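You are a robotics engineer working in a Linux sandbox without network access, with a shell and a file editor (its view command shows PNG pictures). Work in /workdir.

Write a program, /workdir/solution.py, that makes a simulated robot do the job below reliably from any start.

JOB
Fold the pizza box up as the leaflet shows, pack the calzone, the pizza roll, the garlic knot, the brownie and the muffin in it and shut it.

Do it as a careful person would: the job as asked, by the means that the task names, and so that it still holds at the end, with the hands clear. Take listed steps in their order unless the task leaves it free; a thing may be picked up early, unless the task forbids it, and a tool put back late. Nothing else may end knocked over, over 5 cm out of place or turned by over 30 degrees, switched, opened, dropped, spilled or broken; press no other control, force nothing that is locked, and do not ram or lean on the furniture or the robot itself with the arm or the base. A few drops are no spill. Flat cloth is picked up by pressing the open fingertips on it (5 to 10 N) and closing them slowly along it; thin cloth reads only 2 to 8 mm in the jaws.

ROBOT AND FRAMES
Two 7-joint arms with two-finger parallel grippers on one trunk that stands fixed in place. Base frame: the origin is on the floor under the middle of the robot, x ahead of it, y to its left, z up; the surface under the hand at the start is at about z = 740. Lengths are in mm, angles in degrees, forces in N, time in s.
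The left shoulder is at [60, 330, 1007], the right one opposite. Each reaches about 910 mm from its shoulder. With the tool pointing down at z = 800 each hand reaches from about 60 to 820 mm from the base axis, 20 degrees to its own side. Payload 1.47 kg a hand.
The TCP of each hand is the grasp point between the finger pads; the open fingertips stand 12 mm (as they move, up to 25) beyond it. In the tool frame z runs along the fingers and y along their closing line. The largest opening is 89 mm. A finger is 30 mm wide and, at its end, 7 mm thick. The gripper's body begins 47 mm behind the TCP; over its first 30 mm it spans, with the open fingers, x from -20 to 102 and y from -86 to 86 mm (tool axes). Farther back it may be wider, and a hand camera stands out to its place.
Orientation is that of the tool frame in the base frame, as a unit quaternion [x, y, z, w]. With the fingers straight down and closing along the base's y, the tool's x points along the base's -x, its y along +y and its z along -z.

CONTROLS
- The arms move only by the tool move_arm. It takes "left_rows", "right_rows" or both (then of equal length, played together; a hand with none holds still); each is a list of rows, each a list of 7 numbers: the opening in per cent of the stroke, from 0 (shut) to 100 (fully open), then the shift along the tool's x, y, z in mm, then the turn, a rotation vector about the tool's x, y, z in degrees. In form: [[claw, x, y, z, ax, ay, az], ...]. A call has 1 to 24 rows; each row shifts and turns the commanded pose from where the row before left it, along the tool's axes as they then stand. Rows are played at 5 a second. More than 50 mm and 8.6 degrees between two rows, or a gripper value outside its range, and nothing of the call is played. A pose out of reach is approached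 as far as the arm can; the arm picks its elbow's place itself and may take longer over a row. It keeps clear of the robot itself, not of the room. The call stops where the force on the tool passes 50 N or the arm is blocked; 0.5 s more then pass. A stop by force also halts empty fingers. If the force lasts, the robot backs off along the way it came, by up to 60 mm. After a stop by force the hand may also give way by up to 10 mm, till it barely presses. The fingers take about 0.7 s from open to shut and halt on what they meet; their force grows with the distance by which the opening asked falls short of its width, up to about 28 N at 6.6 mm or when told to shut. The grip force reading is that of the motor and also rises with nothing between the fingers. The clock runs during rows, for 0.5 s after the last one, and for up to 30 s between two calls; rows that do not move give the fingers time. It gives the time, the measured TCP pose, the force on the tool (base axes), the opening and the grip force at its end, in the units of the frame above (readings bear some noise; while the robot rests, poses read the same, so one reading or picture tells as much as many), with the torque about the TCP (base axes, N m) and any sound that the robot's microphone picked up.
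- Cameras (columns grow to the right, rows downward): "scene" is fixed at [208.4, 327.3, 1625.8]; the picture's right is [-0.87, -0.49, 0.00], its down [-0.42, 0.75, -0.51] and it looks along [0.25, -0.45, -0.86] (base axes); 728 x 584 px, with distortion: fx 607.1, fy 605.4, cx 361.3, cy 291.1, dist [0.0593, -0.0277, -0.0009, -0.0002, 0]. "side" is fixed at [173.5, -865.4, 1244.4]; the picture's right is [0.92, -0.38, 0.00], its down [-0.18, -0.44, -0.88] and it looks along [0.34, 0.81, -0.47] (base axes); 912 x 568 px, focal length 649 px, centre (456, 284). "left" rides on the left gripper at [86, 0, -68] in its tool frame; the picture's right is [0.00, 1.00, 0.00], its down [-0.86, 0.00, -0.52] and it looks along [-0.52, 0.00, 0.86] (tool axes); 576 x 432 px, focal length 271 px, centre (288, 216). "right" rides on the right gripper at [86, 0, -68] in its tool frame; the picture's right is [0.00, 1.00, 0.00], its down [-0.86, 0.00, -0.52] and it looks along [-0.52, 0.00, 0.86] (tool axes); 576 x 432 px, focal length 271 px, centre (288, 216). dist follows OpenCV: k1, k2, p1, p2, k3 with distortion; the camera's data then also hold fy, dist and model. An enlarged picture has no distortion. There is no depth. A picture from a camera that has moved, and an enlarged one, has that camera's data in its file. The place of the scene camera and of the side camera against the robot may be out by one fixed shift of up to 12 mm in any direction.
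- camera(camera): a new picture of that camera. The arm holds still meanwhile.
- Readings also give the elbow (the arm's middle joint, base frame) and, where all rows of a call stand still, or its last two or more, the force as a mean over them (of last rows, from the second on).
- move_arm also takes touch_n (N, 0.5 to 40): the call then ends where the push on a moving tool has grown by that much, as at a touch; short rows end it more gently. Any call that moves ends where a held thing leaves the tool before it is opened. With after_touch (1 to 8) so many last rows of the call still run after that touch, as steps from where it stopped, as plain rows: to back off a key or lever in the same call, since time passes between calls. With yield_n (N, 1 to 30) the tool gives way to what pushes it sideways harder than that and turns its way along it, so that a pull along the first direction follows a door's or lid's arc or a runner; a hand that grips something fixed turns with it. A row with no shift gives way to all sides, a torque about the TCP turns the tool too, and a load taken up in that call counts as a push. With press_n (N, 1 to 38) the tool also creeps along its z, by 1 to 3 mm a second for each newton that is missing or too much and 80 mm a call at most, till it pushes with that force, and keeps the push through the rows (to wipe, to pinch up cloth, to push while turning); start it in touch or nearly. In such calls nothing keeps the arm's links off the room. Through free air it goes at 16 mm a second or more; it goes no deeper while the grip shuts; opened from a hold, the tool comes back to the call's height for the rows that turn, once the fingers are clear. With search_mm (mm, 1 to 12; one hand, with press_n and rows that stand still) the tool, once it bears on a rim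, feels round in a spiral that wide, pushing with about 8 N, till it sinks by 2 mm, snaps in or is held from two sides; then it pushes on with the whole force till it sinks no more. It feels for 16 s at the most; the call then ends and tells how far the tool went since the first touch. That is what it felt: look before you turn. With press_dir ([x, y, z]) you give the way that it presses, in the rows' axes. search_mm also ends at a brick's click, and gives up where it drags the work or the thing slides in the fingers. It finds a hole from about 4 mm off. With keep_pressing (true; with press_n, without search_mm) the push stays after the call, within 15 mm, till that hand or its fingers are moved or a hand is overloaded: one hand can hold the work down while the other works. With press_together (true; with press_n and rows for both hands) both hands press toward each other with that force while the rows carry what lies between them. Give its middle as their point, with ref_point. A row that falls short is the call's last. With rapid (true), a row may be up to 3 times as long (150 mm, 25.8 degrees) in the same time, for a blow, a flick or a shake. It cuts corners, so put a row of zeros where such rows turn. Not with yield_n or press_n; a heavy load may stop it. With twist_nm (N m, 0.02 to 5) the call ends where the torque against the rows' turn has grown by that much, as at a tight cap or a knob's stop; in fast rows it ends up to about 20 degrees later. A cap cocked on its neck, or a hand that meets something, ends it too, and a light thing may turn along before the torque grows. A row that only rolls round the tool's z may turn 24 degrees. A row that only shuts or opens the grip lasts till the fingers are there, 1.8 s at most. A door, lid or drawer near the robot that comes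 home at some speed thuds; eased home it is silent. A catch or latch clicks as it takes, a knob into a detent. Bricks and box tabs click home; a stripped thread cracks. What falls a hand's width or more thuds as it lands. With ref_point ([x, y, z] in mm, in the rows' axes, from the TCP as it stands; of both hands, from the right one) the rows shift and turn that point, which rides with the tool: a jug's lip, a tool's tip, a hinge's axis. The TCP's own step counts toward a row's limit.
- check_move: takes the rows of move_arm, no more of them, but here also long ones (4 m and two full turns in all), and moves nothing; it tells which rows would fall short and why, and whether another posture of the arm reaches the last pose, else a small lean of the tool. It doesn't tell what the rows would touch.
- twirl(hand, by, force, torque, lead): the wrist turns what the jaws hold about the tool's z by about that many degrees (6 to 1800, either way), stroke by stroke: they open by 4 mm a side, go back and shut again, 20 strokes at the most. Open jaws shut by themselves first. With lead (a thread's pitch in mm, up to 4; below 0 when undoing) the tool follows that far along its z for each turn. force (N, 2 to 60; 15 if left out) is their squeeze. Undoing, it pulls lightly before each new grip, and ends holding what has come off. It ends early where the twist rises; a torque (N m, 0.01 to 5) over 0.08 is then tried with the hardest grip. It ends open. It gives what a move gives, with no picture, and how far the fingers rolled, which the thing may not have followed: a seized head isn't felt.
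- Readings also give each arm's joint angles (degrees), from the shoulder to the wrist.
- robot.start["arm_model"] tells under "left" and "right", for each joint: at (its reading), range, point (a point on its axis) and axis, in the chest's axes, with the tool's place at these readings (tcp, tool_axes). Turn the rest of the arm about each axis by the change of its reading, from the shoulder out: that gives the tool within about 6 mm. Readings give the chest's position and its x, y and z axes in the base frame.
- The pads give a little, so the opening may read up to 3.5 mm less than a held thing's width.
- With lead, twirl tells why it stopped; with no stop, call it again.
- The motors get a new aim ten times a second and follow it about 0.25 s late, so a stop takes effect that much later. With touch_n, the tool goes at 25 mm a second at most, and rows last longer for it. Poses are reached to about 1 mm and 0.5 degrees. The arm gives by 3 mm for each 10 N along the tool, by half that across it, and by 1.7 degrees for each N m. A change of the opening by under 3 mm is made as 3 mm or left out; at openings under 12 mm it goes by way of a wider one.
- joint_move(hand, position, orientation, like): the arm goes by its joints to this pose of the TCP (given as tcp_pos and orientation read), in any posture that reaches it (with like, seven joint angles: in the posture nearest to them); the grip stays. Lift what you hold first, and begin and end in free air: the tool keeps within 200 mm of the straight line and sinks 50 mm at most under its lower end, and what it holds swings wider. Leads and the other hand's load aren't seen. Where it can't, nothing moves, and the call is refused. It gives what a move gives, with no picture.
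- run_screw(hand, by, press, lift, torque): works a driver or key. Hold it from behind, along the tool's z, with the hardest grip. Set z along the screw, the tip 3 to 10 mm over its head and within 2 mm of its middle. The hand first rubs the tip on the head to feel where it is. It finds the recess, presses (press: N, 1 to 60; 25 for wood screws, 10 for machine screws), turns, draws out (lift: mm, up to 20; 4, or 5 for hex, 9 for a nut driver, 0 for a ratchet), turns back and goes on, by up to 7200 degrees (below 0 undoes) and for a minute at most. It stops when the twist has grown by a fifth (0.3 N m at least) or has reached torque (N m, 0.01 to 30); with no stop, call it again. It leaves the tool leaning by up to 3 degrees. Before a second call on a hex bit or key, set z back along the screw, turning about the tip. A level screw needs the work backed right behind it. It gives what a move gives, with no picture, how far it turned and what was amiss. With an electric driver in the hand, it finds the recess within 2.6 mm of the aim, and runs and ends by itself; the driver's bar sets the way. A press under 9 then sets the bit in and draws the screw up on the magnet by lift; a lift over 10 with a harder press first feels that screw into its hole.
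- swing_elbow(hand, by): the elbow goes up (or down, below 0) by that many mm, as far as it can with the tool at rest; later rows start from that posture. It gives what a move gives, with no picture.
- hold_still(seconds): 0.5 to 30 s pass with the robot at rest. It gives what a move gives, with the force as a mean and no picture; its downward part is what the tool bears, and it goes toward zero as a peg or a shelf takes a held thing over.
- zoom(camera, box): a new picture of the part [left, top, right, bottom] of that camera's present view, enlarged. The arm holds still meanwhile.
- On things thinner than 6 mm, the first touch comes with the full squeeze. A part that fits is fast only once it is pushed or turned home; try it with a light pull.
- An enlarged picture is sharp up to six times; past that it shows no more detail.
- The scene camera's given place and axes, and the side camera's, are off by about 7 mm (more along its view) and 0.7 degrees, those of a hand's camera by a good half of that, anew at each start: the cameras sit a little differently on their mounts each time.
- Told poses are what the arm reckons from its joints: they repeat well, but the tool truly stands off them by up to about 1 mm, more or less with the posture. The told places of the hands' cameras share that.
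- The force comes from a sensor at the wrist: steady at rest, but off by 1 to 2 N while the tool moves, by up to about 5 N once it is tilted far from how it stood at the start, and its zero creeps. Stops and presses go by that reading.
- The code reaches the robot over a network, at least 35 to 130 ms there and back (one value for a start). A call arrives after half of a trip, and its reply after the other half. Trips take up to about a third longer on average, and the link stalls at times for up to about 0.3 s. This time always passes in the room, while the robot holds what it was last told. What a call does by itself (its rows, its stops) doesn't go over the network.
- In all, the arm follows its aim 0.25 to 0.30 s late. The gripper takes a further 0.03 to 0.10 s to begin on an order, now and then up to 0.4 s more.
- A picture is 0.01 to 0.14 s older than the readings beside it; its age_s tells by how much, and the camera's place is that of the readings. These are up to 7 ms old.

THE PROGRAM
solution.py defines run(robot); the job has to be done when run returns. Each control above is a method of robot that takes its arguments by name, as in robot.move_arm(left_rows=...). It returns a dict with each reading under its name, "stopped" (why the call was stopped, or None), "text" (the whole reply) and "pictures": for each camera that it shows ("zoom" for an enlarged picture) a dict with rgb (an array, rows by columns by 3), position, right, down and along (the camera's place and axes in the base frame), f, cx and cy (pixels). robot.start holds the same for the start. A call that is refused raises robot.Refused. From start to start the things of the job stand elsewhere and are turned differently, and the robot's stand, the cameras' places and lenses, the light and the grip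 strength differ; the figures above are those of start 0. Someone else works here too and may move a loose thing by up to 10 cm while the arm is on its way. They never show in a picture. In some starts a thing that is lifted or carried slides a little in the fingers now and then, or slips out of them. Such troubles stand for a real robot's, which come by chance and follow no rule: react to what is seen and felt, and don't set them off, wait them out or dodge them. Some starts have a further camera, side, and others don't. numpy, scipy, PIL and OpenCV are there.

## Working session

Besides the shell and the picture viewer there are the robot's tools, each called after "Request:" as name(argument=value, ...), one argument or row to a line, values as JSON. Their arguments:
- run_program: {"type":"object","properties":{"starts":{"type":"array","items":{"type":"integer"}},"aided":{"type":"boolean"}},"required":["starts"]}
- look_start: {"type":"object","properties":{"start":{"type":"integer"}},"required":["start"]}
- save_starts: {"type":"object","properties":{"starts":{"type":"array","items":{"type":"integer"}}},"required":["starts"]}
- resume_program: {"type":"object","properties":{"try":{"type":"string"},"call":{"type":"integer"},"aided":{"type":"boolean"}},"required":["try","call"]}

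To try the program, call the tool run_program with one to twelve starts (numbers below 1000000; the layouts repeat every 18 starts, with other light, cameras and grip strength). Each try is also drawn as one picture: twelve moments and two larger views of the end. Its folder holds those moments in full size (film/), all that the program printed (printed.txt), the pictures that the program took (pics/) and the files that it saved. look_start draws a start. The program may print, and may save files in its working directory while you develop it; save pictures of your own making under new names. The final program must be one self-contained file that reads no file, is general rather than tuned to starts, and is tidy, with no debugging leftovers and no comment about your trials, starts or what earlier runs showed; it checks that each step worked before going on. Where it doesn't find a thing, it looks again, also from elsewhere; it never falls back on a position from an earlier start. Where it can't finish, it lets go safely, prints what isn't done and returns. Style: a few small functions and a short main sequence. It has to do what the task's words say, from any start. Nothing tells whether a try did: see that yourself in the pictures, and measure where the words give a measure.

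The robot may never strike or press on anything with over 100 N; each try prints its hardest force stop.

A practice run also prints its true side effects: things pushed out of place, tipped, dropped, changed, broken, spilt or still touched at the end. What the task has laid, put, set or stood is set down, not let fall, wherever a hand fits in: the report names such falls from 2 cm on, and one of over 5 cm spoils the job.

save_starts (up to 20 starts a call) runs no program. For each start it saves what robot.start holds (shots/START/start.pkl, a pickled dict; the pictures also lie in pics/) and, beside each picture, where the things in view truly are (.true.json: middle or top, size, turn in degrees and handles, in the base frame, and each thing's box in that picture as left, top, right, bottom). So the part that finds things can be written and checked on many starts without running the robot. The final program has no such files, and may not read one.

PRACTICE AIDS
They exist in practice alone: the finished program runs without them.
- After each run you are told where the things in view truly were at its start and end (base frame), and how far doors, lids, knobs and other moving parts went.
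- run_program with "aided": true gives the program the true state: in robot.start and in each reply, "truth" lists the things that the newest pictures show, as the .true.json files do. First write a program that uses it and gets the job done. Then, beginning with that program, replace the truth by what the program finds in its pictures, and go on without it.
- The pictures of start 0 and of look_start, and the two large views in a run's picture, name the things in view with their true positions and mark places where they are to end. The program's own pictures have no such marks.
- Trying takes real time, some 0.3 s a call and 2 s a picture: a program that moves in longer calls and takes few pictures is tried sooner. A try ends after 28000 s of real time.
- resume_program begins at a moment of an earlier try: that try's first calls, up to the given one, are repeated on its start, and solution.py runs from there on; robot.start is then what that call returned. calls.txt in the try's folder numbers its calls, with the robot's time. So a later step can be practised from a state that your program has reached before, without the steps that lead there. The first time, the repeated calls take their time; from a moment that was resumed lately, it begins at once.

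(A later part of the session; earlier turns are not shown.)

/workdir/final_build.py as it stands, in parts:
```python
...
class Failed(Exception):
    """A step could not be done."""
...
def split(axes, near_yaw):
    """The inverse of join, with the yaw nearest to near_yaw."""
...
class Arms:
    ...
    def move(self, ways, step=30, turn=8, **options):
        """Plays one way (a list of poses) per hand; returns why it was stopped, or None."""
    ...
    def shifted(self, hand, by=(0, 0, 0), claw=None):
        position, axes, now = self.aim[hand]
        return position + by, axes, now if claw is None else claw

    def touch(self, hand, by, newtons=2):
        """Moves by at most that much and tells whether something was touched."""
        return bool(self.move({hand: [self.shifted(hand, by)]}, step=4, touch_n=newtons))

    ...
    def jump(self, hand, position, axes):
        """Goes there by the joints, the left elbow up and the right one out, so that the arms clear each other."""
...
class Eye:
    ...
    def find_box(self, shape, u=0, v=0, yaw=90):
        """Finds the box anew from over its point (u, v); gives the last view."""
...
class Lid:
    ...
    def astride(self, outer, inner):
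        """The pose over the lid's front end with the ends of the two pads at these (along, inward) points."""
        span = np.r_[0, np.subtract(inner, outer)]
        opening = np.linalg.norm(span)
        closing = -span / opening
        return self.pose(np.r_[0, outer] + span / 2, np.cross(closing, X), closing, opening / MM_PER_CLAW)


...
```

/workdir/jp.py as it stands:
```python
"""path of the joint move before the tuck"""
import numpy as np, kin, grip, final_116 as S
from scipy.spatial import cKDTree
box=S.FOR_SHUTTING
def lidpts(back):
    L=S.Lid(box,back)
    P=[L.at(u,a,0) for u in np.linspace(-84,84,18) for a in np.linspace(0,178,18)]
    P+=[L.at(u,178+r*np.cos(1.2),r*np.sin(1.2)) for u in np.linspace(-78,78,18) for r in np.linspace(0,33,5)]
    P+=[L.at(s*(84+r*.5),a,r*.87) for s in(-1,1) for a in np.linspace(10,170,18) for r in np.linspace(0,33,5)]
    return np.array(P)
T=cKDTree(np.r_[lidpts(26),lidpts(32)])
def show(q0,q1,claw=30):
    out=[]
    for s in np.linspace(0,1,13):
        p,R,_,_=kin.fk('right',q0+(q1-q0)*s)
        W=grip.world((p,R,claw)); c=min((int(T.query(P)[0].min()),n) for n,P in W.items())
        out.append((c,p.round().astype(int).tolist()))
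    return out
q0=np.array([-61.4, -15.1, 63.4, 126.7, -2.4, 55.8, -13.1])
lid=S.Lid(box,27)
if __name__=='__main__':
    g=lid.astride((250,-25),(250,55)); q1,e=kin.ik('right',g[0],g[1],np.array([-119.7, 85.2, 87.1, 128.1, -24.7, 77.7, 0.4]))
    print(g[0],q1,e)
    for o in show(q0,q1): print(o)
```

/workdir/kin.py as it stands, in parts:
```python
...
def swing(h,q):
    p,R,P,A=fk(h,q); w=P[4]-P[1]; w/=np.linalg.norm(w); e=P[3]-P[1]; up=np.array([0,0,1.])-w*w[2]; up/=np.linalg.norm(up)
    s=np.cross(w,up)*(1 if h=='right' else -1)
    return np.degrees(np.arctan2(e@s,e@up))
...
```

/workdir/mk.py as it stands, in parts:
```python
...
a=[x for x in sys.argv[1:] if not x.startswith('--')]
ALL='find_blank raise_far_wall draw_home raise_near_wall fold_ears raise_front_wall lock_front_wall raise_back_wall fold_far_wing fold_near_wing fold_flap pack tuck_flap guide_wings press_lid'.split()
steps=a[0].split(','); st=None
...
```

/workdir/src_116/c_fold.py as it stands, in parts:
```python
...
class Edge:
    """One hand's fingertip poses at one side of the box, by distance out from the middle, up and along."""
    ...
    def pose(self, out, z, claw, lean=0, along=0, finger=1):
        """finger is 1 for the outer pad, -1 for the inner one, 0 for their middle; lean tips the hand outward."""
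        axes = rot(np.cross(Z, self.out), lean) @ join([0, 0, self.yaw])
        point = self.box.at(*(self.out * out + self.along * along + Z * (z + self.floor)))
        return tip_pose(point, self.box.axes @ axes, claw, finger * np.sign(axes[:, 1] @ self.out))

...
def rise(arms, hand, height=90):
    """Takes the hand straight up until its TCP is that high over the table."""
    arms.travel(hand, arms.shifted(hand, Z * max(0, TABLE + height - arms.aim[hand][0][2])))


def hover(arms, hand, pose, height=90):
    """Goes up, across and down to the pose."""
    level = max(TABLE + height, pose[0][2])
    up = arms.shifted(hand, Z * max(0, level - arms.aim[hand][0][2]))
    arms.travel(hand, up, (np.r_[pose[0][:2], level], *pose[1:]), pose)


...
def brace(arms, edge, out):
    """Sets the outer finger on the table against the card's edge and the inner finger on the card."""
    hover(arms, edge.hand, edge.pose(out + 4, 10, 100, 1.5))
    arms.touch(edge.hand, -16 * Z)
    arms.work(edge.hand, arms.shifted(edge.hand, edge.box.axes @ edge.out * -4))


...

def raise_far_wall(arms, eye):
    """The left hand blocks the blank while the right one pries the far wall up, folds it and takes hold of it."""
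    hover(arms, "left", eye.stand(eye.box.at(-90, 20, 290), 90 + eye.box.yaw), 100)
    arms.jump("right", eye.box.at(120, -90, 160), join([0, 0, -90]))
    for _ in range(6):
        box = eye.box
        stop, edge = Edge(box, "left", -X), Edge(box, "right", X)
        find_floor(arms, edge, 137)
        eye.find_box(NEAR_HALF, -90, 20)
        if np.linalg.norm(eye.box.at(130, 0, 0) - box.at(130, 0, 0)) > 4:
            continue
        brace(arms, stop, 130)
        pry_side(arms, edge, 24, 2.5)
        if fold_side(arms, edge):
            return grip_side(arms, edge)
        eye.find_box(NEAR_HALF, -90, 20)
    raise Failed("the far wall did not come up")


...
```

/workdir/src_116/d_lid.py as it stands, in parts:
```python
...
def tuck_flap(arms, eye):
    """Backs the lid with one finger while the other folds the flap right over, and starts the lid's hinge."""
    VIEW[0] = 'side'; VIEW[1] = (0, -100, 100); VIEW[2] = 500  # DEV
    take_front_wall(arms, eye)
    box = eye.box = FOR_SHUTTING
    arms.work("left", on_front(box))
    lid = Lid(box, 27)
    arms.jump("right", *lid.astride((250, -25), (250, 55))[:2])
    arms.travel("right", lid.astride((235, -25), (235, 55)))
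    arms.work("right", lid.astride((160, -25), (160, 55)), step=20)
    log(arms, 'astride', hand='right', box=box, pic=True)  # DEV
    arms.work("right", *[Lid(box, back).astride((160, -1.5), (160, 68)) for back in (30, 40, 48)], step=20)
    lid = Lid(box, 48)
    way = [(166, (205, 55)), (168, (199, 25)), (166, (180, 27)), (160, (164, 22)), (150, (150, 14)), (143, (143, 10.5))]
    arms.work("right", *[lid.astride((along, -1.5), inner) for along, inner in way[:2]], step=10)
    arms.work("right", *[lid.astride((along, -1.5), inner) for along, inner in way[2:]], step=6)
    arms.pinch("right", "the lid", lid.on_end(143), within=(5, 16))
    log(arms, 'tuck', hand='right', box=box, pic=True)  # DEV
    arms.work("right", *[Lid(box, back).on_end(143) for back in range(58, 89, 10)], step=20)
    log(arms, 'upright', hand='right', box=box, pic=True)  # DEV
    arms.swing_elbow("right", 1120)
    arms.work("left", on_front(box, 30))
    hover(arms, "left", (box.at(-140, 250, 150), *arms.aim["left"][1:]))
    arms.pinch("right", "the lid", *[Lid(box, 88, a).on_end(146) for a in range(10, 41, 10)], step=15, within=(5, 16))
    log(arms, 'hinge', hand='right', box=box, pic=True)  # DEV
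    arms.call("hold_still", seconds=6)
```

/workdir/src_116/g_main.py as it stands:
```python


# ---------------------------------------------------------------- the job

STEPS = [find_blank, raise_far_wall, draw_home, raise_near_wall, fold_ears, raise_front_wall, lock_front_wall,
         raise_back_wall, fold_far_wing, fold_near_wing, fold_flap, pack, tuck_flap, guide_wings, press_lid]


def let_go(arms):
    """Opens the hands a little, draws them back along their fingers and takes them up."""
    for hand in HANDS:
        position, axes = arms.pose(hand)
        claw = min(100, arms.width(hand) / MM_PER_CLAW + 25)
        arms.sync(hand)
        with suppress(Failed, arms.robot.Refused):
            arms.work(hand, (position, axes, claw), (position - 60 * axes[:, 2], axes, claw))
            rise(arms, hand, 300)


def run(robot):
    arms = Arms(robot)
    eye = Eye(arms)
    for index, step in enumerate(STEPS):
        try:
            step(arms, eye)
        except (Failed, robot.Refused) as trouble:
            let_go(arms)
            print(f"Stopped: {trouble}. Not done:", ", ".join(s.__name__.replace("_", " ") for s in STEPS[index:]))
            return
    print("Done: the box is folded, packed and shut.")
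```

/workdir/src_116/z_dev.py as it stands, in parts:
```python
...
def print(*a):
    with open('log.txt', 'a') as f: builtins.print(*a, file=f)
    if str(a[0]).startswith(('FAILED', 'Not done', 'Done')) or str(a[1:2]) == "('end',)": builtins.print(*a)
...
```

```bash
cd /workdir && cat > t.py <<'EOF'
from jp import *
def like(p,axes):
    reach=np.asarray(p)[:2]-S.SHOULDER['right']; az=np.degrees(np.arctan2(reach[1],reach[0])); yaw=S.split(axes,-120)[2]
    return np.clip([az-66,59,74,118,-67,63,az-yaw-137],-170,170)
def nearest(p,R):
    l=like(p,R); best=None
    for sw in range(20,140,10):
        x,e=kin.ik('right',p,R,l.astype(float),sw)
        if e<1 and (best is None or np.linalg.norm(x-l)<best[0]): best=(np.linalg.norm(x-l),x,sw)
    return best[1:]
def follow(q,goal,sw):
    p0,R0,_,_=kin.fk('right',q); s0=kin.swing('right',q)
    from scipy.spatial.transform import Rotation as R_,Slerp
    sl=Slerp([0,1],R_.from_matrix([R0,goal[1]]))
    for s in np.linspace(0,1,8)[1:]:
        q,e=kin.ik('right',p0+(goal[0]-p0)*s,sl(s).as_matrix(),q,None if sw is None else s0+(sw-s0)*s)
    return q
def rep(qa,qb,claw=30):
    o=show(qa,qb,claw); zs=[x[1][2] for x in o]
    return min(o)[0], 'sink', min(zs[0],zs[-1])-min(zs), 'maxx',max(x[1][0] for x in o)
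print('swivel parked',kin.swing('right',q0))
p0,R0,_,_=kin.fk('right',q0)
g=lid.astride((250,-25),(250,55))
qg=nearest(*g[:2])[0]
for up in (0,60,120):
    qa=follow(q0,(p0+[0,0,up],R0),None); qb,sw=nearest(p0+[0,0,up],R0)
    print('in place at park',up,qb,sw,rep(qa,qb),' then jump',rep(qb,qg))
for al in (250,300,350):
    h=lid.astride((al,-25),(al,55))
    for sw in (None,-30,0,30):
        qa=follow(q0,h,sw); print('at astride',al,sw,qa,int(kin.swing('right',qa)),rep(qa,qg,90))
EOF
python3 t.py
```

```text
swivel parked -15.282965551130106
in place at park 0 [-82.  44. 106. 122. -58.  85.  28.] 50 ((3, 'pad+'), 'sink', 60, 'maxx', 508)  then jump ((12, 'pad-'), 'sink', 10, 'maxx', 508)
in place at park 60 [-83.  42. 112. 115. -54.  92.  24.] 50 ((40, 'pad+'), 'sink', 75, 'maxx', 508)  then jump ((43, 'pad-'), 'sink', 2, 'maxx', 508)
in place at park 120 [-82.  40. 115. 106. -50.  98.  20.] 50 ((97, 'pad+'), 'sink', 78, 'maxx', 508)  then jump ((49, 'pad-'), 'sink', 0, 'maxx', 508)
at astride 250 None [-73.  18.  30. 124.  36.  88. -56.] 8 ((0, 'pad-'), 'sink', 61, 'maxx', 396)
at astride 250 -30 [-168.  -33.  115.  121.   56.  112.  -76.] -30 ((63, 'pad-'), 'sink', 0, 'maxx', 396)
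at astride 250 0 [-225.  -16.  180.  123.   41.   93.  -61.] 0 ((63, 'pad-'), 'sink', 0, 'maxx', 396)
at astride 250 30 [  74.  -33. -114.  126.   21.   79.  -42.] 30 ((1, 'back-'), 'sink', 199, 'maxx', 396)
at astride 300 None [-76.  20.  28. 116.  33.  94. -54.] 9 ((2, 'pad-'), 'sink', 61, 'maxx', 396)
at astride 300 -30 [-177.  -34.  118.  113.   53.  117.  -75.] -30 ((63, 'pad-'), 'sink', 0, 'maxx', 396)
at astride 300 0 [-230.  -18.  180.  115.   38.   99.  -60.] 0 ((63, 'pad-'), 'sink', 0, 'maxx', 396)
at astride 300 30 [  75.  -34. -117.  118.   19.   86.  -41.] 30 ((0, 'back-'), 'sink', 195, 'maxx', 396)
at astride 350 None [-77.  24.  27. 107.  30. 100. -52.] 10 ((20, 'pad-'), 'sink', 61, 'maxx', 396)
at astride 350 -30 [-187.  -35.  123.  103.   50.  122.  -74.] -30 ((63, 'pad-'), 'sink', 0, 'maxx', 396)
at astride 350 0 [-234.  -22.  180.  106.   36.  105.  -59.] 0 ((63, 'pad-'), 'sink', 0, 'maxx', 396)
at astride 350 30 [  77.  -35. -122.  108.   18.   94.  -41.] 30 ((0, 'pad-'), 'sink', 196, 'maxx', 396)
```

```bash
cd /workdir && python3 - <<'EOF'
import re
s=open('t.py').read()
s=s[:s.index("for up in (0,60,120):")]
s+='''
for d in ([0,-150,40],[0,-200,60],[-50,-200,100],[0,-150,120],[0,-100,160],[0,-200,140],[0,0,200],[-100,-200,140]):
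    for sw in (None,-35):
        qa=follow(q0,(p0+d,R0),sw)
        r=[]
        for al in (250,290):
            h=lid.astride((al,-25),(al,55)); qb=nearest(*h[:2])[0] if al!=250 else qg
            r.append(rep(qa,qb))
        print(d,int(kin.swing('right',qa)),qa,r)
'''
open('t.py','w').write(s)
EOF
python3 t.py
```

```text
swivel parked -15.282965551130106
[0, -150, 40] -9 [-68. -11.  51. 121.  -6.  57. -30.] [((22, 'pad-'), 'sink', 74, 'maxx', 508), ((42, 'pad-'), 'sink', 72, 'maxx', 508)]
[0, -150, 40] -34 [-98. -31.  73. 121.  21.  59. -50.] [((49, 'pad-'), 'sink', 10, 'maxx', 508), ((80, 'pad-'), 'sink', 1, 'maxx', 508)]
[0, -200, 60] -6 [-71.  -7.  49. 116.  -8.  59. -34.] [((31, 'pad-'), 'sink', 77, 'maxx', 508), ((56, 'pad-'), 'sink', 74, 'maxx', 508)]
[0, -200, 60] -34 [-108.  -30.   75.  116.   21.   61.  -56.] [((49, 'pad-'), 'sink', 4, 'maxx', 508), ((89, 'pad-'), 'sink', 0, 'maxx', 508)]
[-50, -200, 100] -14 [-65. -19.  37. 120.   0.  64. -44.] [((23, 'pad-'), 'sink', 87, 'maxx', 458), ((47, 'pad-'), 'sink', 84, 'maxx', 458)]
[-50, -200, 100] -34 [-93. -32.  57. 119.  19.  66. -59.] [((44, 'pad-'), 'sink', 34, 'maxx', 458), ((76, 'pad-'), 'sink', 26, 'maxx', 458)]
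[0, -150, 120] -12 [-66. -13.  48. 110.  -4.  69. -34.] [((34, 'pad-'), 'sink', 63, 'maxx', 508), ((60, 'pad-'), 'sink', 58, 'maxx', 508)]
[0, -150, 120] -34 [-96. -29.  66. 110.  16.  71. -49.] [((49, 'pad-'), 'sink', 15, 'maxx', 508), ((88, 'pad-'), 'sink', 7, 'maxx', 508)]
[0, -100, 160] -15 [-64. -15.  49. 104.  -2.  77. -30.] [((37, 'pad-'), 'sink', 53, 'maxx', 508), ((64, 'pad-'), 'sink', 46, 'maxx', 508)]
[0, -100, 160] -34 [-87. -28.  63. 104.  13.  79. -42.] [((49, 'pad-'), 'sink', 19, 'maxx', 508), ((86, 'pad-'), 'sink', 11, 'maxx', 508)]
[0, -200, 140] -7 [-69.  -8.  46. 104.  -7.  71. -37.] [((39, 'pad-'), 'sink', 65, 'maxx', 508), ((70, 'pad-'), 'sink', 59, 'maxx', 508)]
[0, -200, 140] -34 [-107.  -28.   71.  104.   17.   73.  -55.] [((49, 'pad-'), 'sink', 8, 'maxx', 508), ((89, 'pad-'), 'sink', 1, 'maxx', 508)]
[0, 0, 200] -19 [-61. -15.  58.  95.  -2.  88. -20.] [((41, 'pad-'), 'sink', 33, 'maxx', 510), ((70, 'pad-'), 'sink', 25, 'maxx', 510)]
[0, 0, 200] -34 [-77. -26.  65.  95.   9.  88. -29.] [((49, 'pad-'), 'sink', 16, 'maxx', 508), ((86, 'pad-'), 'sink', 9, 'maxx', 508)]
[-100, -200, 140] -18 [-60. -27.  28. 121.   2.  71. -50.] [((20, 'pad-'), 'sink', 93, 'maxx', 408), ((46, 'pad-'), 'sink', 89, 'maxx', 408)]
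[-100, -200, 140] -34 [-82. -35.  42. 121.  16.  73. -62.] [((36, 'pad-'), 'sink', 57, 'maxx', 408), ((64, 'pad-'), 'sink', 51, 'maxx', 408)]
```

```bash
cd /workdir && python3 - <<'EOF'
p='src/c_fold.py'; s=open(p).read()
s=s.replace('''def raise_far_wall(arms, eye):''','''def push_onto_table(arms, eye):
    """Pushes the blank on if no table is felt beside its near wall, which would bend away under a blocking finger."""
    for _ in range(3):
        edge = Edge(eye.box, "left", -X)
        hover(arms, "left", edge.pose(142, 8, 0))
        felt = arms.touch("left", -14 * Z)  # DEV
        log(arms, 'felt %s tip %.1f' % (felt, arms.pose("left")[0][2] - 24.4 - TABLE), edge)  # DEV
        if felt: return  # DEV
        if False:  # DEV
            pass  # DEV
        brace(arms, edge, 130)
        log(arms, 'braced tip %.1f' % (arms.pose("left")[0][2] - edge.pose(130, 0, 100, 1.5)[0][2]), edge)  # DEV
        arms.move({"left": [arms.shifted("left", Z), arms.shifted("left", eye.box.axes @ [45, 0, 1])]}, 8, touch_n=8)
        log(arms, 'pushed', edge)  # DEV
        eye.find_box(NEAR_HALF, -90, 20)
    raise Failed("the blank still hangs over the table's edge")


def raise_far_wall(arms, eye):''')
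s=s.replace('''        felt = arms.touch("left", -14 * Z)  # DEV
        log(arms, 'felt %s tip %.1f' % (felt, arms.pose("left")[0][2] - 24.4 - TABLE), edge)  # DEV
        if felt: return  # DEV
        if False:  # DEV
            pass  # DEV
''','''        if arms.touch("left", -14 * Z):
            log(arms, 'felt tip %.1f' % (arms.pose("left")[0][2] - 24.4 - TABLE), edge)  # DEV
            return
''')
s=s.replace('''        brace(arms, stop, 130)
        pry_side''','''        brace(arms, stop, 130)
        log(arms, 'braced tip %.1f' % (arms.pose("left")[0][2] - stop.pose(130, 0, 100, 1.5)[0][2]), stop)  # DEV
        pry_side''')
open(p,'w').write(s)
p='src/d_lid.py'; s=open(p).read()
s=s.replace('''    arms.jump("right", *lid.astride((250, -25), (250, 55))[:2])
''','''    rise(arms, "right", 420)
    arms.jump("right", *lid.astride((290, -25), (290, 55))[:2])
    log(arms, 'jumped %s' % arms.now["right_joint angles"], hand='right', box=box, pic=True)  # DEV
''')
open(p,'w').write(s)
p='src/g_main.py'; s=open(p).read()
s=s.replace('''STEPS = [find_blank, raise_far_wall, draw_home, raise_near_wall, fold_ears, raise_front_wall, lock_front_wall,
         raise_back_wall, fold_far_wing, fold_near_wing, fold_flap, pack, tuck_flap, guide_wings, press_lid]''','''STEPS = [find_blank, push_onto_table, raise_far_wall, draw_home, raise_near_wall, fold_ears, raise_front_wall,
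         lock_front_wall, raise_back_wall, fold_far_wing, fold_near_wing, fold_flap, pack, tuck_flap, guide_wings,
         press_lid]''')
open(p,'w').write(s)
s=open('mk.py').read().replace("find_blank raise_far_wall","find_blank push_onto_table raise_far_wall"); open('mk.py','w').write(s)
EOF
./mk.py ..draw_home --nopics; cat short.sh
```

```text
#!/bin/bash
# short.sh run : side wall summary
for d in runs/$(printf %03d $1)_*; do echo -n "${d##*start}: "; python3 - $d/log.txt <<'P'
import sys,re
L=open(sys.argv[1]).read().split('\n'); out=[]
F=lambda l: [round(float(x)) for x in re.search(r' F \[([^\]]*)\]',l)[1].split()]
for i,l in enumerate(L):
    if l.startswith('== '): 
        if 'fold_ears' in l: break
        out.append('|')
    if l.startswith('pried'):
        a=next(x for x in L[i::-1] if x.startswith('arc')); out.append('pry%d%s'%(round(float(a.split()[1])),'' if abs(F(a)[0])>=2 else 'x'))
    if l.startswith('fold'): out.append(str(abs(F(l)[0])))
    if l.startswith(('jam','over')): out.append(l[:4].strip()+str(abs(F(l)[0])))
    if l.startswith(('FAILED','SHORT','   settle')): out.append(l[:40])
print(' '.join(out))
P
done
```

Request:
run_program(
  starts=[238,220,231,239,233,206],
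  aided=true,
)

```text
start 238: the program ran to its end; ended at 107 s after 63 calls; force stops 0; side effects: pizza box left side is still touched; picture: runs/121_start238/film.png
truly, at the start (base frame, mm): pizza box middle [351.0, -175.0, 741.0], turned -179.0 degrees; calzone middle [315.0, 192.0, 764.0], turned -89.0 degrees; pizza box inside top [351.0, -176.0, 743.0], turned -179.0 degrees; pizza roll middle [417.0, 196.0, 763.0], turned -89.0 degrees; garlic knot middle [519.0, 197.0, 763.0], turned -89.0 degrees; brownie middle [367.0, 123.0, 763.0], turned -89.0 degrees; muffin middle [469.0, 124.0, 766.0], turned -89.0 degrees; pizza box front wall middle [349.0, -59.0, 741.0], turned to -0.0 degrees (shut 90.0, open 0.0); pizza box wall top middle [348.0, -34.0, 741.0], turned to 0.0 degrees (shut 90.0, open 0.0); pizza box inner wall middle [348.0, -10.0, 741.0], turned to 0.0 degrees (shut 90.0, open 0.0); pizza box left front ear middle [459.0, -55.0, 741.0], turned to -0.0 degrees (shut 90.0, open 0.0); pizza box left side middle [462.0, -172.0, 741.0], turned to 0.0 degrees (shut 90.0, open 0.0); pizza box right front ear middle [238.0, -59.0, 741.0], turned to -0.0 degrees (shut 90.0, open 0.0); bread board middle [417.0, 160.0, 746.0], turned -89.0 degrees; pizza box right side middle [240.0, -177.0, 741.0], turned to 0.0 degrees (shut 90.0, open 0.0); pizza box back wall middle [354.0, -290.0, 741.0], turned to -0.0 degrees (shut 90.0, open 0.0)
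truly, at the end (base frame, mm): pizza box middle [430.0, -157.0, 742.0], turned 175.0 degrees; calzone middle [315.0, 192.0, 764.0], turned -89.0 degrees; pizza box inside top [430.0, -159.0, 743.0], turned 175.0 degrees; pizza roll middle [417.0, 196.0, 763.0], turned -89.0 degrees; garlic knot middle [519.0, 197.0, 763.0], turned -89.0 degrees; brownie middle [367.0, 123.0, 763.0], turned -89.0 degrees; muffin middle [469.0, 124.0, 766.0], turned -89.0 degrees; pizza box left side middle [519.0, -165.0, 763.0], turned to 90.2 degrees (shut 90.0, open 0.0); pizza box left front ear middle [529.0, -47.0, 763.0], turned to -1.0 degrees (shut 90.0, open 0.0); pizza box left back ear middle [510.0, -279.0, 763.0], turned to -1.0 degrees (shut 90.0, open 0.0); pizza box front wall middle [440.0, -42.0, 742.0], turned to 0.1 degrees (shut 90.0, open 0.0); pizza box back wall middle [421.0, -273.0, 741.0], turned to 0.1 degrees (shut 90.0, open 0.0); pizza box wall top middle [442.0, -17.0, 742.0], turned to 0.0 degrees (shut 90.0, open 0.0); pizza box inner wall middle [444.0, 7.0, 742.0], turned to -0.0 degrees (shut 90.0, open 0.0); pizza box right front ear middle [330.0, -31.0, 742.0], turned to 0.4 degrees (shut 90.0, open 0.0); pizza box right side middle [320.0, -148.0, 742.0], turned to -0.0 degrees (shut 90.0, open 0.0)
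truly, parts that move: pizza box front wall turns from 90 (shut) to 0 (open) degrees: -0 at the start, -0 to 0.1 on the way, 0.1 at the end; pizza box wall top turns from 90 (shut) to 0 (open) degrees: 0 at the start, 0 to 0 on the way, 0 at the end; pizza box inner wall turns from 90 (shut) to 0 (open) degrees: 0 at the start, 0 to 0 on the way, -0 at the end; pizza box left front ear turns from 90 (shut) to 0 (open) degrees: -0 at the start, -4.1 to 0.1 on the way, -1 at the end; pizza box left side turns from 90 (shut) to 0 (open) degrees: 0 at the start, 0 to 136.4 on the way, 90.2 at the end; pizza box right front ear turns from 90 (shut) to 0 (open) degrees: -0 at the start, -0 to 0.4 on the way, 0.4 at the end; pizza box right side turns from 90 (shut) to 0 (open) degrees: 0 at the start, -6.4 to 1 on the way, -0 at the end; pizza box back wall turns from 90 (shut) to 0 (open) degrees: -0 at the start, -0.4 to 0.1 on the way, 0.1 at the end
== end call 63 t 106.5

start 220: the program ran to its end; ended at 75 s after 41 calls; force stops 0; side effects: pizza box left side is still touched; picture: runs/121_start220/film.png
truly, at the start (base frame, mm): pizza box middle [351.0, -175.0, 741.0], turned -179.0 degrees; calzone middle [315.0, 192.0, 764.0], turned -89.0 degrees; pizza box inside top [351.0, -176.0, 743.0], turned -179.0 degrees; pizza roll middle [417.0, 196.0, 763.0], turned -89.0 degrees; garlic knot middle [519.0, 197.0, 763.0], turned -89.0 degrees; brownie middle [367.0, 123.0, 763.0], turned -89.0 degrees; muffin middle [469.0, 124.0, 766.0], turned -89.0 degrees; pizza box left front ear middle [459.0, -55.0, 741.0], turned to -0.0 degrees (shut 90.0, open 0.0); pizza box left side middle [462.0, -172.0, 741.0], turned to 0.0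 degrees (shut 90.0, open 0.0); pizza box front wall middle [349.0, -59.0, 741.0], turned to -0.0 degrees (shut 90.0, open 0.0); pizza box wall top middle [348.0, -34.0, 741.0], turned to 0.0 degrees (shut 90.0, open 0.0); pizza box inner wall middle [348.0, -10.0, 741.0], turned to 0.0 degrees (shut 90.0, open 0.0); pizza box left back ear middle [464.0, -287.0, 741.0], turned to 0.0 degrees (shut 90.0, open 0.0); pizza box back wall middle [354.0, -290.0, 741.0], turned to -0.0 degrees (shut 90.0, open 0.0); pizza box right front ear middle [238.0, -59.0, 741.0], turned to -0.0 degrees (shut 90.0, open 0.0); pizza box right side middle [240.0, -177.0, 741.0], turned to 0.0 degrees (shut 90.0, open 0.0)
truly, at the end (base frame, mm): pizza box middle [432.0, -157.0, 742.0], turned 175.0 degrees; calzone middle [315.0, 192.0, 764.0], turned -89.0 degrees; pizza box inside top [432.0, -158.0, 743.0], turned 175.0 degrees; pizza roll middle [417.0, 196.0, 763.0], turned -89.0 degrees; garlic knot middle [519.0, 197.0, 763.0], turned -89.0 degrees; brownie middle [367.0, 123.0, 763.0], turned -89.0 degrees; muffin middle [469.0, 124.0, 766.0], turned -89.0 degrees; pizza box left side middle [520.0, -164.0, 763.0], turned to 90.2 degrees (shut 90.0, open 0.0); pizza box left front ear middle [531.0, -47.0, 763.0], turned to -1.2 degrees (shut 90.0, open 0.0); pizza box left back ear middle [511.0, -279.0, 763.0], turned to -1.2 degrees (shut 90.0, open 0.0); pizza box front wall middle [442.0, -41.0, 742.0], turned to 0.1 degrees (shut 90.0, open 0.0); pizza box back wall middle [422.0, -272.0, 742.0], turned to -0.1 degrees (shut 90.0, open 0.0); pizza box wall top middle [444.0, -16.0, 742.0], turned to 0.0 degrees (shut 90.0, open 0.0); pizza box inner wall middle [446.0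, 8.0, 742.0], turned to 0.0 degrees (shut 90.0, open 0.0); pizza box right front ear middle [332.0, -30.0, 742.0], turned to 0.1 degrees (shut 90.0, open 0.0); pizza box right side middle [321.0, -147.0, 742.0], turned to 0.3 degrees (shut 90.0, open 0.0)
truly, parts that move: pizza box left front ear turns from 90 (shut) to 0 (open) degrees: -0 at the start, -2.6 to -0 on the way, -1.2 at the end; pizza box left side turns from 90 (shut) to 0 (open) degrees: 0 at the start, 0 to 135.7 on the way, 90.2 at the end; pizza box front wall turns from 90 (shut) to 0 (open) degrees: -0 at the start, -0 to 0.1 on the way, 0.1 at the end; pizza box wall top turns from 90 (shut) to 0 (open) degrees: 0 at the start, 0 to 0 on the way, 0 at the end; pizza box inner wall turns from 90 (shut) to 0 (open) degrees: 0 at the start, 0 to 0 on the way, 0 at the end; pizza box left back ear turns from 90 (shut) to 0 (open) degrees: 0 at the start, -2.6 to 0 on the way, -1.2 at the end; pizza box back wall turns from 90 (shut) to 0 (open) degrees: -0 at the start, -0.1 to 0.1 on the way, -0.1 at the end; pizza box right front ear turns from 90 (shut) to 0 (open) degrees: -0 at the start, -0 to 0.1 on the way, 0.1 at the end
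== end call 41 t 74.9

start 231: the program ran to its end; ended at 75 s after 42 calls; force stops 0; side effects: pizza box left side is still touched; picture: runs/121_start231/film.png
truly, at the start (base frame, mm): pizza box middle [364.0, -138.0, 741.0], turned 165.0 degrees; calzone middle [302.0, 192.0, 764.0], turned -85.0 degrees; pizza box inside top [363.0, -140.0, 743.0], turned 165.0 degrees; pizza roll middle [403.0, 204.0, 763.0], turned -85.0 degrees; garlic knot middle [505.0, 212.0, 763.0], turned -85.0 degrees; brownie middle [359.0, 128.0, 763.0], turned -85.0 degrees; muffin middle [460.0, 136.0, 766.0], turned -85.0 degrees; pizza box left side middle [471.0, -166.0, 741.0], turned to 0.0 degrees (shut 90.0, open 0.0); pizza box left front ear middle [501.0, -52.0, 741.0], turned to -0.0 degrees (shut 90.0, open 0.0); pizza box front wall middle [393.0, -26.0, 741.0], turned to -0.0 degrees (shut 90.0, open 0.0); pizza box wall top middle [400.0, -2.0, 741.0], turned to -0.0 degrees (shut 90.0, open 0.0); pizza box left back ear middle [441.0, -277.0, 741.0], turned to 0.0 degrees (shut 90.0, open 0.0); pizza box inner wall middle [406.0, 22.0, 741.0], turned to 0.0 degrees (shut 90.0, open 0.0); pizza box back wall middle [335.0, -250.0, 741.0], turned to -0.0 degrees (shut 90.0, open 0.0); pizza box right side middle [257.0, -110.0, 741.0], turned to 0.0 degrees (shut 90.0, open 0.0); bread board middle [406.0, 168.0, 746.0], turned -85.0 degrees
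truly, at the end (base frame, mm): pizza box middle [431.0, -158.0, 742.0], turned 175.0 degrees; calzone middle [302.0, 192.0, 764.0], turned -85.0 degrees; pizza box inside top [431.0, -160.0, 743.0], turned 175.0 degrees; pizza roll middle [403.0, 204.0, 763.0], turned -85.0 degrees; garlic knot middle [505.0, 212.0, 763.0], turned -85.0 degrees; brownie middle [359.0, 128.0, 763.0], turned -85.0 degrees; muffin middle [460.0, 136.0, 766.0], turned -85.0 degrees; pizza box left side middle [520.0, -166.0, 763.0], turned to 89.6 degrees (shut 90.0, open 0.0); pizza box left front ear middle [531.0, -49.0, 763.0], turned to -1.1 degrees (shut 90.0, open 0.0); pizza box left back ear middle [510.0, -281.0, 763.0], turned to -1.1 degrees (shut 90.0, open 0.0); pizza box front wall middle [442.0, -43.0, 742.0], turned to 0.1 degrees (shut 90.0, open 0.0); pizza box back wall middle [420.0, -273.0, 742.0], turned to -0.0 degrees (shut 90.0, open 0.0); pizza box wall top middle [444.0, -18.0, 742.0], turned to 0.0 degrees (shut 90.0, open 0.0); pizza box inner wall middle [446.0, 6.0, 742.0], turned to 0.0 degrees (shut 90.0, open 0.0); pizza box right front ear middle [332.0, -31.0, 742.0], turned to 0.1 degrees (shut 90.0, open 0.0); pizza box right side middle [321.0, -148.0, 742.0], turned to 0.1 degrees (shut 90.0, open 0.0)
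truly, parts that move: pizza box left side turns from 90 (shut) to 0 (open) degrees: 0 at the start, 0 to 136.2 on the way, 89.6 at the end; pizza box left front ear turns from 90 (shut) to 0 (open) degrees: -0 at the start, -3.7 to -0 on the way, -1.1 at the end; pizza box front wall turns from 90 (shut) to 0 (open) degrees: -0 at the start, -0 to 0.1 on the way, 0.1 at the end; pizza box wall top turns from 90 (shut) to 0 (open) degrees: -0 at the start, -0 to -0 on the way, 0 at the end; pizza box left back ear turns from 90 (shut) to 0 (open) degrees: 0 at the start, -3.6 to 0 on the way, -1.1 at the end; pizza box inner wall turns from 90 (shut) to 0 (open) degrees: 0 at the start, 0 to 0 on the way, 0 at the end; pizza box back wall turns from 90 (shut) to 0 (open) degrees: -0 at the start, -0 to 0.1 on the way, -0 at the end; pizza box right side turns from 90 (shut) to 0 (open) degrees: 0 at the start, -0.1 to 0.5 on the way, 0.1 at the end
== end call 42 t 74.8

start 239: the program ran to its end; ended at 75 s after 42 calls; force stops 0; side effects: pizza box left side is still touched; picture: runs/121_start239/film.png
truly, at the start (base frame, mm): pizza box middle [374.0, -173.0, 741.0], turned 171.0 degrees; calzone middle [301.0, 192.0, 764.0], turned -83.0 degrees; pizza box inside top [374.0, -175.0, 743.0], turned 171.0 degrees; pizza roll middle [402.0, 209.0, 763.0], turned -83.0 degrees; garlic knot middle [503.0, 222.0, 763.0], turned -83.0 degrees; brownie middle [361.0, 131.0, 763.0], turned -83.0 degrees; muffin middle [462.0, 144.0, 766.0], turned -83.0 degrees; pizza box left front ear middle [503.0, -75.0, 741.0], turned to -0.0 degrees (shut 90.0, open 0.0); pizza box left side middle [484.0, -191.0, 741.0], turned to 0.0 degrees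 (shut 90.0, open 0.0); pizza box front wall middle [393.0, -59.0, 741.0], turned to -0.0 degrees (shut 90.0, open 0.0); pizza box wall top middle [397.0, -34.0, 741.0], turned to 0.0 degrees (shut 90.0, open 0.0); pizza box inner wall middle [401.0, -10.0, 741.0], turned to 0.0 degrees (shut 90.0, open 0.0); bread board middle [407.0, 173.0, 746.0], turned -83.0 degrees; pizza box leaflet middle [722.0, -232.0, 873.0], turned -95.0 degrees; pizza box left back ear middle [465.0, -304.0, 741.0], turned to 0.0 degrees (shut 90.0, open 0.0); pizza box right front ear middle [285.0, -39.0, 741.0], turned to -0.0 degrees (shut 90.0, open 0.0)
truly, at the end (base frame, mm): pizza box middle [431.0, -157.0, 742.0], turned 175.0 degrees; calzone middle [301.0, 192.0, 764.0], turned -83.0 degrees; pizza box inside top [431.0, -159.0, 743.0], turned 175.0 degrees; pizza roll middle [402.0, 209.0, 763.0], turned -83.0 degrees; garlic knot middle [503.0, 222.0, 763.0], turned -83.0 degrees; brownie middle [361.0, 131.0, 763.0], turned -83.0 degrees; muffin middle [462.0, 144.0, 766.0], turned -83.0 degrees; pizza box left side middle [520.0, -165.0, 763.0], turned to 89.8 degrees (shut 90.0, open 0.0); pizza box left front ear middle [531.0, -48.0, 763.0], turned to -1.0 degrees (shut 90.0, open 0.0); pizza box left back ear middle [510.0, -280.0, 763.0], turned to -1.0 degrees (shut 90.0, open 0.0); pizza box front wall middle [442.0, -42.0, 742.0], turned to 0.1 degrees (shut 90.0, open 0.0); pizza box back wall middle [421.0, -272.0, 741.0], turned to 0.0 degrees (shut 90.0, open 0.0); pizza box wall top middle [444.0, -17.0, 742.0], turned to -0.0 degrees (shut 90.0, open 0.0); pizza box inner wall middle [446.0, 7.0, 742.0], turned to -0.0 degrees (shut 90.0, open 0.0); pizza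 box right front ear middle [332.0, -30.0, 742.0], turned to 0.0 degrees (shut 90.0, open 0.0); pizza box right side middle [321.0, -147.0, 742.0], turned to 0.1 degrees (shut 90.0, open 0.0)
truly, parts that move: pizza box left front ear turns from 90 (shut) to 0 (open) degrees: -0 at the start, -4.5 to -0 on the way, -1 at the end; pizza box left side turns from 90 (shut) to 0 (open) degrees: 0 at the start, 0 to 136.5 on the way, 89.8 at the end; pizza box front wall turns from 90 (shut) to 0 (open) degrees: -0 at the start, -0 to 0.1 on the way, 0.1 at the end; pizza box wall top turns from 90 (shut) to 0 (open) degrees: 0 at the start, 0 to 0 on the way, -0 at the end; pizza box inner wall turns from 90 (shut) to 0 (open) degrees: 0 at the start, 0 to 0 on the way, -0 at the end; pizza box left back ear turns from 90 (shut) to 0 (open) degrees: 0 at the start, -4.4 to 0 on the way, -1 at the end; pizza box right front ear turns from 90 (shut) to 0 (open) degrees: -0 at the start, -0 to -0 on the way, 0 at the end; pizza box lid flap turns from 90 (shut) to 0 (open) degrees: 0 at the start, 0 to 0 on the way, 0 at the end
== end call 42 t 74.2

start 233: the program ran to its end; ended at 77 s after 41 calls; force stops 0; side effects: pizza box left side is still touched; picture: runs/121_start233/film.png
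truly, at the start (base frame, mm): pizza box middle [379.0, -92.0, 741.0], turned -178.0 degrees; calzone middle [333.0, 203.0, 764.0], turned -88.0 degrees; pizza box inside top [379.0, -94.0, 743.0], turned -178.0 degrees; pizza roll middle [435.0, 209.0, 763.0], turned -88.0 degrees; garlic knot middle [536.0, 212.0, 763.0], turned -88.0 degrees; brownie middle [385.0, 136.0, 763.0], turned -88.0 degrees; muffin middle [487.0, 139.0, 766.0], turned -88.0 degrees; bread board middle [436.0, 173.0, 746.0], turned -88.0 degrees; pizza box back wall middle [384.0, -208.0, 741.0], turned to -0.0 degrees (shut 90.0, open 0.0); pizza box right side middle [269.0, -96.0, 741.0], turned to 0.0 degrees (shut 90.0, open 0.0); pizza box left side middle [490.0, -87.0, 741.0], turned to 0.0 degrees (shut 90.0, open 0.0); pizza box front wall middle [374.0, 24.0, 741.0], turned to -0.0 degrees (shut 90.0, open 0.0); pizza box right back ear middle [274.0, -211.0, 741.0], turned to 0.0 degrees (shut 90.0, open 0.0); pizza box left back ear middle [494.0, -202.0, 741.0], turned to 0.0 degrees (shut 90.0, open 0.0); pizza box wall top middle [373.0, 49.0, 741.0], turned to 0.0 degrees (shut 90.0, open 0.0); pizza box right front ear middle [264.0, 21.0, 741.0], turned to -0.0 degrees (shut 90.0, open 0.0)
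truly, at the end (base frame, mm): pizza box middle [433.0, -158.0, 742.0], turned 175.0 degrees; calzone middle [333.0, 203.0, 764.0], turned -88.0 degrees; pizza box inside top [432.0, -159.0, 743.0], turned 175.0 degrees; pizza roll middle [435.0, 209.0, 763.0], turned -88.0 degrees; garlic knot middle [536.0, 212.0, 763.0], turned -88.0 degrees; brownie middle [385.0, 136.0, 763.0], turned -88.0 degrees; muffin middle [487.0, 139.0, 766.0], turned -88.0 degrees; pizza box left side middle [521.0, -166.0, 763.0], turned to 89.7 degrees (shut 90.0, open 0.0); pizza box left front ear middle [532.0, -48.0, 763.0], turned to -1.1 degrees (shut 90.0, open 0.0); pizza box left back ear middle [512.0, -280.0, 763.0], turned to -1.1 degrees (shut 90.0, open 0.0); pizza box front wall middle [443.0, -42.0, 742.0], turned to 0.2 degrees (shut 90.0, open 0.0); pizza box back wall middle [422.0, -273.0, 742.0], turned to -0.1 degrees (shut 90.0, open 0.0); pizza box wall top middle [445.0, -18.0, 742.0], turned to -0.0 degrees (shut 90.0, open 0.0); pizza box inner wall middle [447.0, 7.0, 742.0], turned to -0.0 degrees (shut 90.0, open 0.0); pizza box right front ear middle [333.0, -31.0, 742.0], turned to 0.1 degrees (shut 90.0, open 0.0); pizza box right side middle [322.0, -148.0, 742.0], turned to 0.1 degrees (shut 90.0, open 0.0)
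truly, parts that move: pizza box back wall turns from 90 (shut) to 0 (open) degrees: -0 at the start, -0.1 to 0.2 on the way, -0.1 at the end; pizza box right side turns from 90 (shut) to 0 (open) degrees: 0 at the start, 0 to 0.6 on the way, 0.1 at the end; pizza box left side turns from 90 (shut) to 0 (open) degrees: 0 at the start, 0 to 136.1 on the way, 89.7 at the end; pizza box front wall turns from 90 (shut) to 0 (open) degrees: -0 at the start, -0 to 0.2 on the way, 0.2 at the end; pizza box right back ear turns from 90 (shut) to 0 (open) degrees: 0 at the start, 0 to 0 on the way, 0 at the end; pizza box left back ear turns from 90 (shut) to 0 (open) degrees: 0 at the start, -3.5 to 0 on the way, -1.1 at the end; pizza box wall top turns from 90 (shut) to 0 (open) degrees: 0 at the start, 0 to 0 on the way, -0 at the end; pizza box right front ear turns from 90 (shut) to 0 (open) degrees: -0 at the start, -0 to 0.1 on the way, 0.1 at the end
== end call 41 t 76.2

start 206: the program ran to its end; ended at 76 s after 41 calls; force stops 0; side effects: pizza box left side is still touched; picture: runs/121_start206/film.png
truly, at the start (base frame, mm): pizza box middle [516.0, -141.0, 741.0], turned 166.0 degrees; calzone middle [330.0, 195.0, 764.0], turned -92.0 degrees; pizza box inside top [516.0, -142.0, 743.0], turned 166.0 degrees; pizza roll middle [432.0, 194.0, 763.0], turned -92.0 degrees; garlic knot middle [534.0, 190.0, 763.0], turned -92.0 degrees; brownie middle [378.0, 124.0, 763.0], turned -92.0 degrees; muffin middle [480.0, 120.0, 766.0], turned -92.0 degrees; pizza box right side middle [409.0, -115.0, 741.0], turned to 0.0 degrees (shut 90.0, open 0.0); pizza box right back ear middle [381.0, -226.0, 741.0], turned to 0.0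 degrees (shut 90.0, open 0.0); pizza box back wall middle [489.0, -253.0, 741.0], turned to -0.0 degrees (shut 90.0, open 0.0); pizza box right front ear middle [437.0, 0.0, 741.0], turned to -0.0 degrees (shut 90.0, open 0.0); pizza box front wall middle [544.0, -28.0, 741.0], turned to -0.0 degrees (shut 90.0, open 0.0); pizza box wall top middle [549.0, -4.0, 741.0], turned to 0.0 degrees (shut 90.0, open 0.0); dishtowel middle [677.0, 156.0, 768.0], its own corners [[634.0, 176.0, 741.0], [664.0, 237.0, 766.0], [632.0, 220.0, 768.0], [717.0, 38.0, 754.0]], 16% lying open; pizza box left side middle [624.0, -167.0, 741.0], turned to 0.0 degrees (shut 90.0, open 0.0); pizza box inner wall middle [555.0, 20.0, 741.0], turned to 0.0 degrees (shut 90.0, open 0.0)
truly, at the end (base frame, mm): pizza box middle [429.0, -159.0, 742.0], turned 175.0 degrees; calzone middle [330.0, 195.0, 764.0], turned -92.0 degrees; pizza box inside top [429.0, -161.0, 743.0], turned 175.0 degrees; pizza roll middle [432.0, 194.0, 763.0], turned -92.0 degrees; garlic knot middle [534.0, 190.0, 763.0], turned -92.0 degrees; brownie middle [378.0, 124.0, 763.0], turned -92.0 degrees; muffin middle [480.0, 120.0, 766.0], turned -92.0 degrees; pizza box left side middle [518.0, -167.0, 763.0], turned to 89.8 degrees (shut 90.0, open 0.0); pizza box left front ear middle [529.0, -50.0, 763.0], turned to -1.1 degrees (shut 90.0, open 0.0); pizza box left back ear middle [508.0, -282.0, 763.0], turned to -1.1 degrees (shut 90.0, open 0.0); pizza box front wall middle [440.0, -44.0, 742.0], turned to 0.1 degrees (shut 90.0, open 0.0); pizza box back wall middle [419.0, -275.0, 742.0], turned to -0.1 degrees (shut 90.0, open 0.0); pizza box wall top middle [442.0, -19.0, 742.0], turned to 0.0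 degrees (shut 90.0, open 0.0); pizza box inner wall middle [444.0, 5.0, 742.0], turned to 0.0 degrees (shut 90.0, open 0.0); pizza box right front ear middle [330.0, -32.0, 742.0], turned to 0.0 degrees (shut 90.0, open 0.0); pizza box right side middle [319.0, -149.0, 742.0], turned to 0.0 degrees (shut 90.0, open 0.0)
truly, parts that move: pizza box right side turns from 90 (shut) to 0 (open) degrees: 0 at the start, 0 to 0.6 on the way, 0 at the end; pizza box right back ear turns from 90 (shut) to 0 (open) degrees: 0 at the start, 0 to 0.1 on the way, 0.1 at the end; pizza box back wall turns from 90 (shut) to 0 (open) degrees: -0 at the start, -0.1 to 0.2 on the way, -0.1 at the end; pizza box right front ear turns from 90 (shut) to 0 (open) degrees: -0 at the start, -0 to -0 on the way, 0 at the end; pizza box front wall turns from 90 (shut) to 0 (open) degrees: -0 at the start, -0 to 0.1 on the way, 0.1 at the end; pizza box wall top turns from 90 (shut) to 0 (open) degrees: 0 at the start, 0 to 0 on the way, 0 at the end; pizza box left side turns from 90 (shut) to 0 (open) degrees: 0 at the start, 0 to 136.1 on the way, 89.8 at the end; pizza box inner wall turns from 90 (shut) to 0 (open) degrees: 0 at the start, 0 to 0 on the way, 0 at the end
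== end call 41 t 75.1
```

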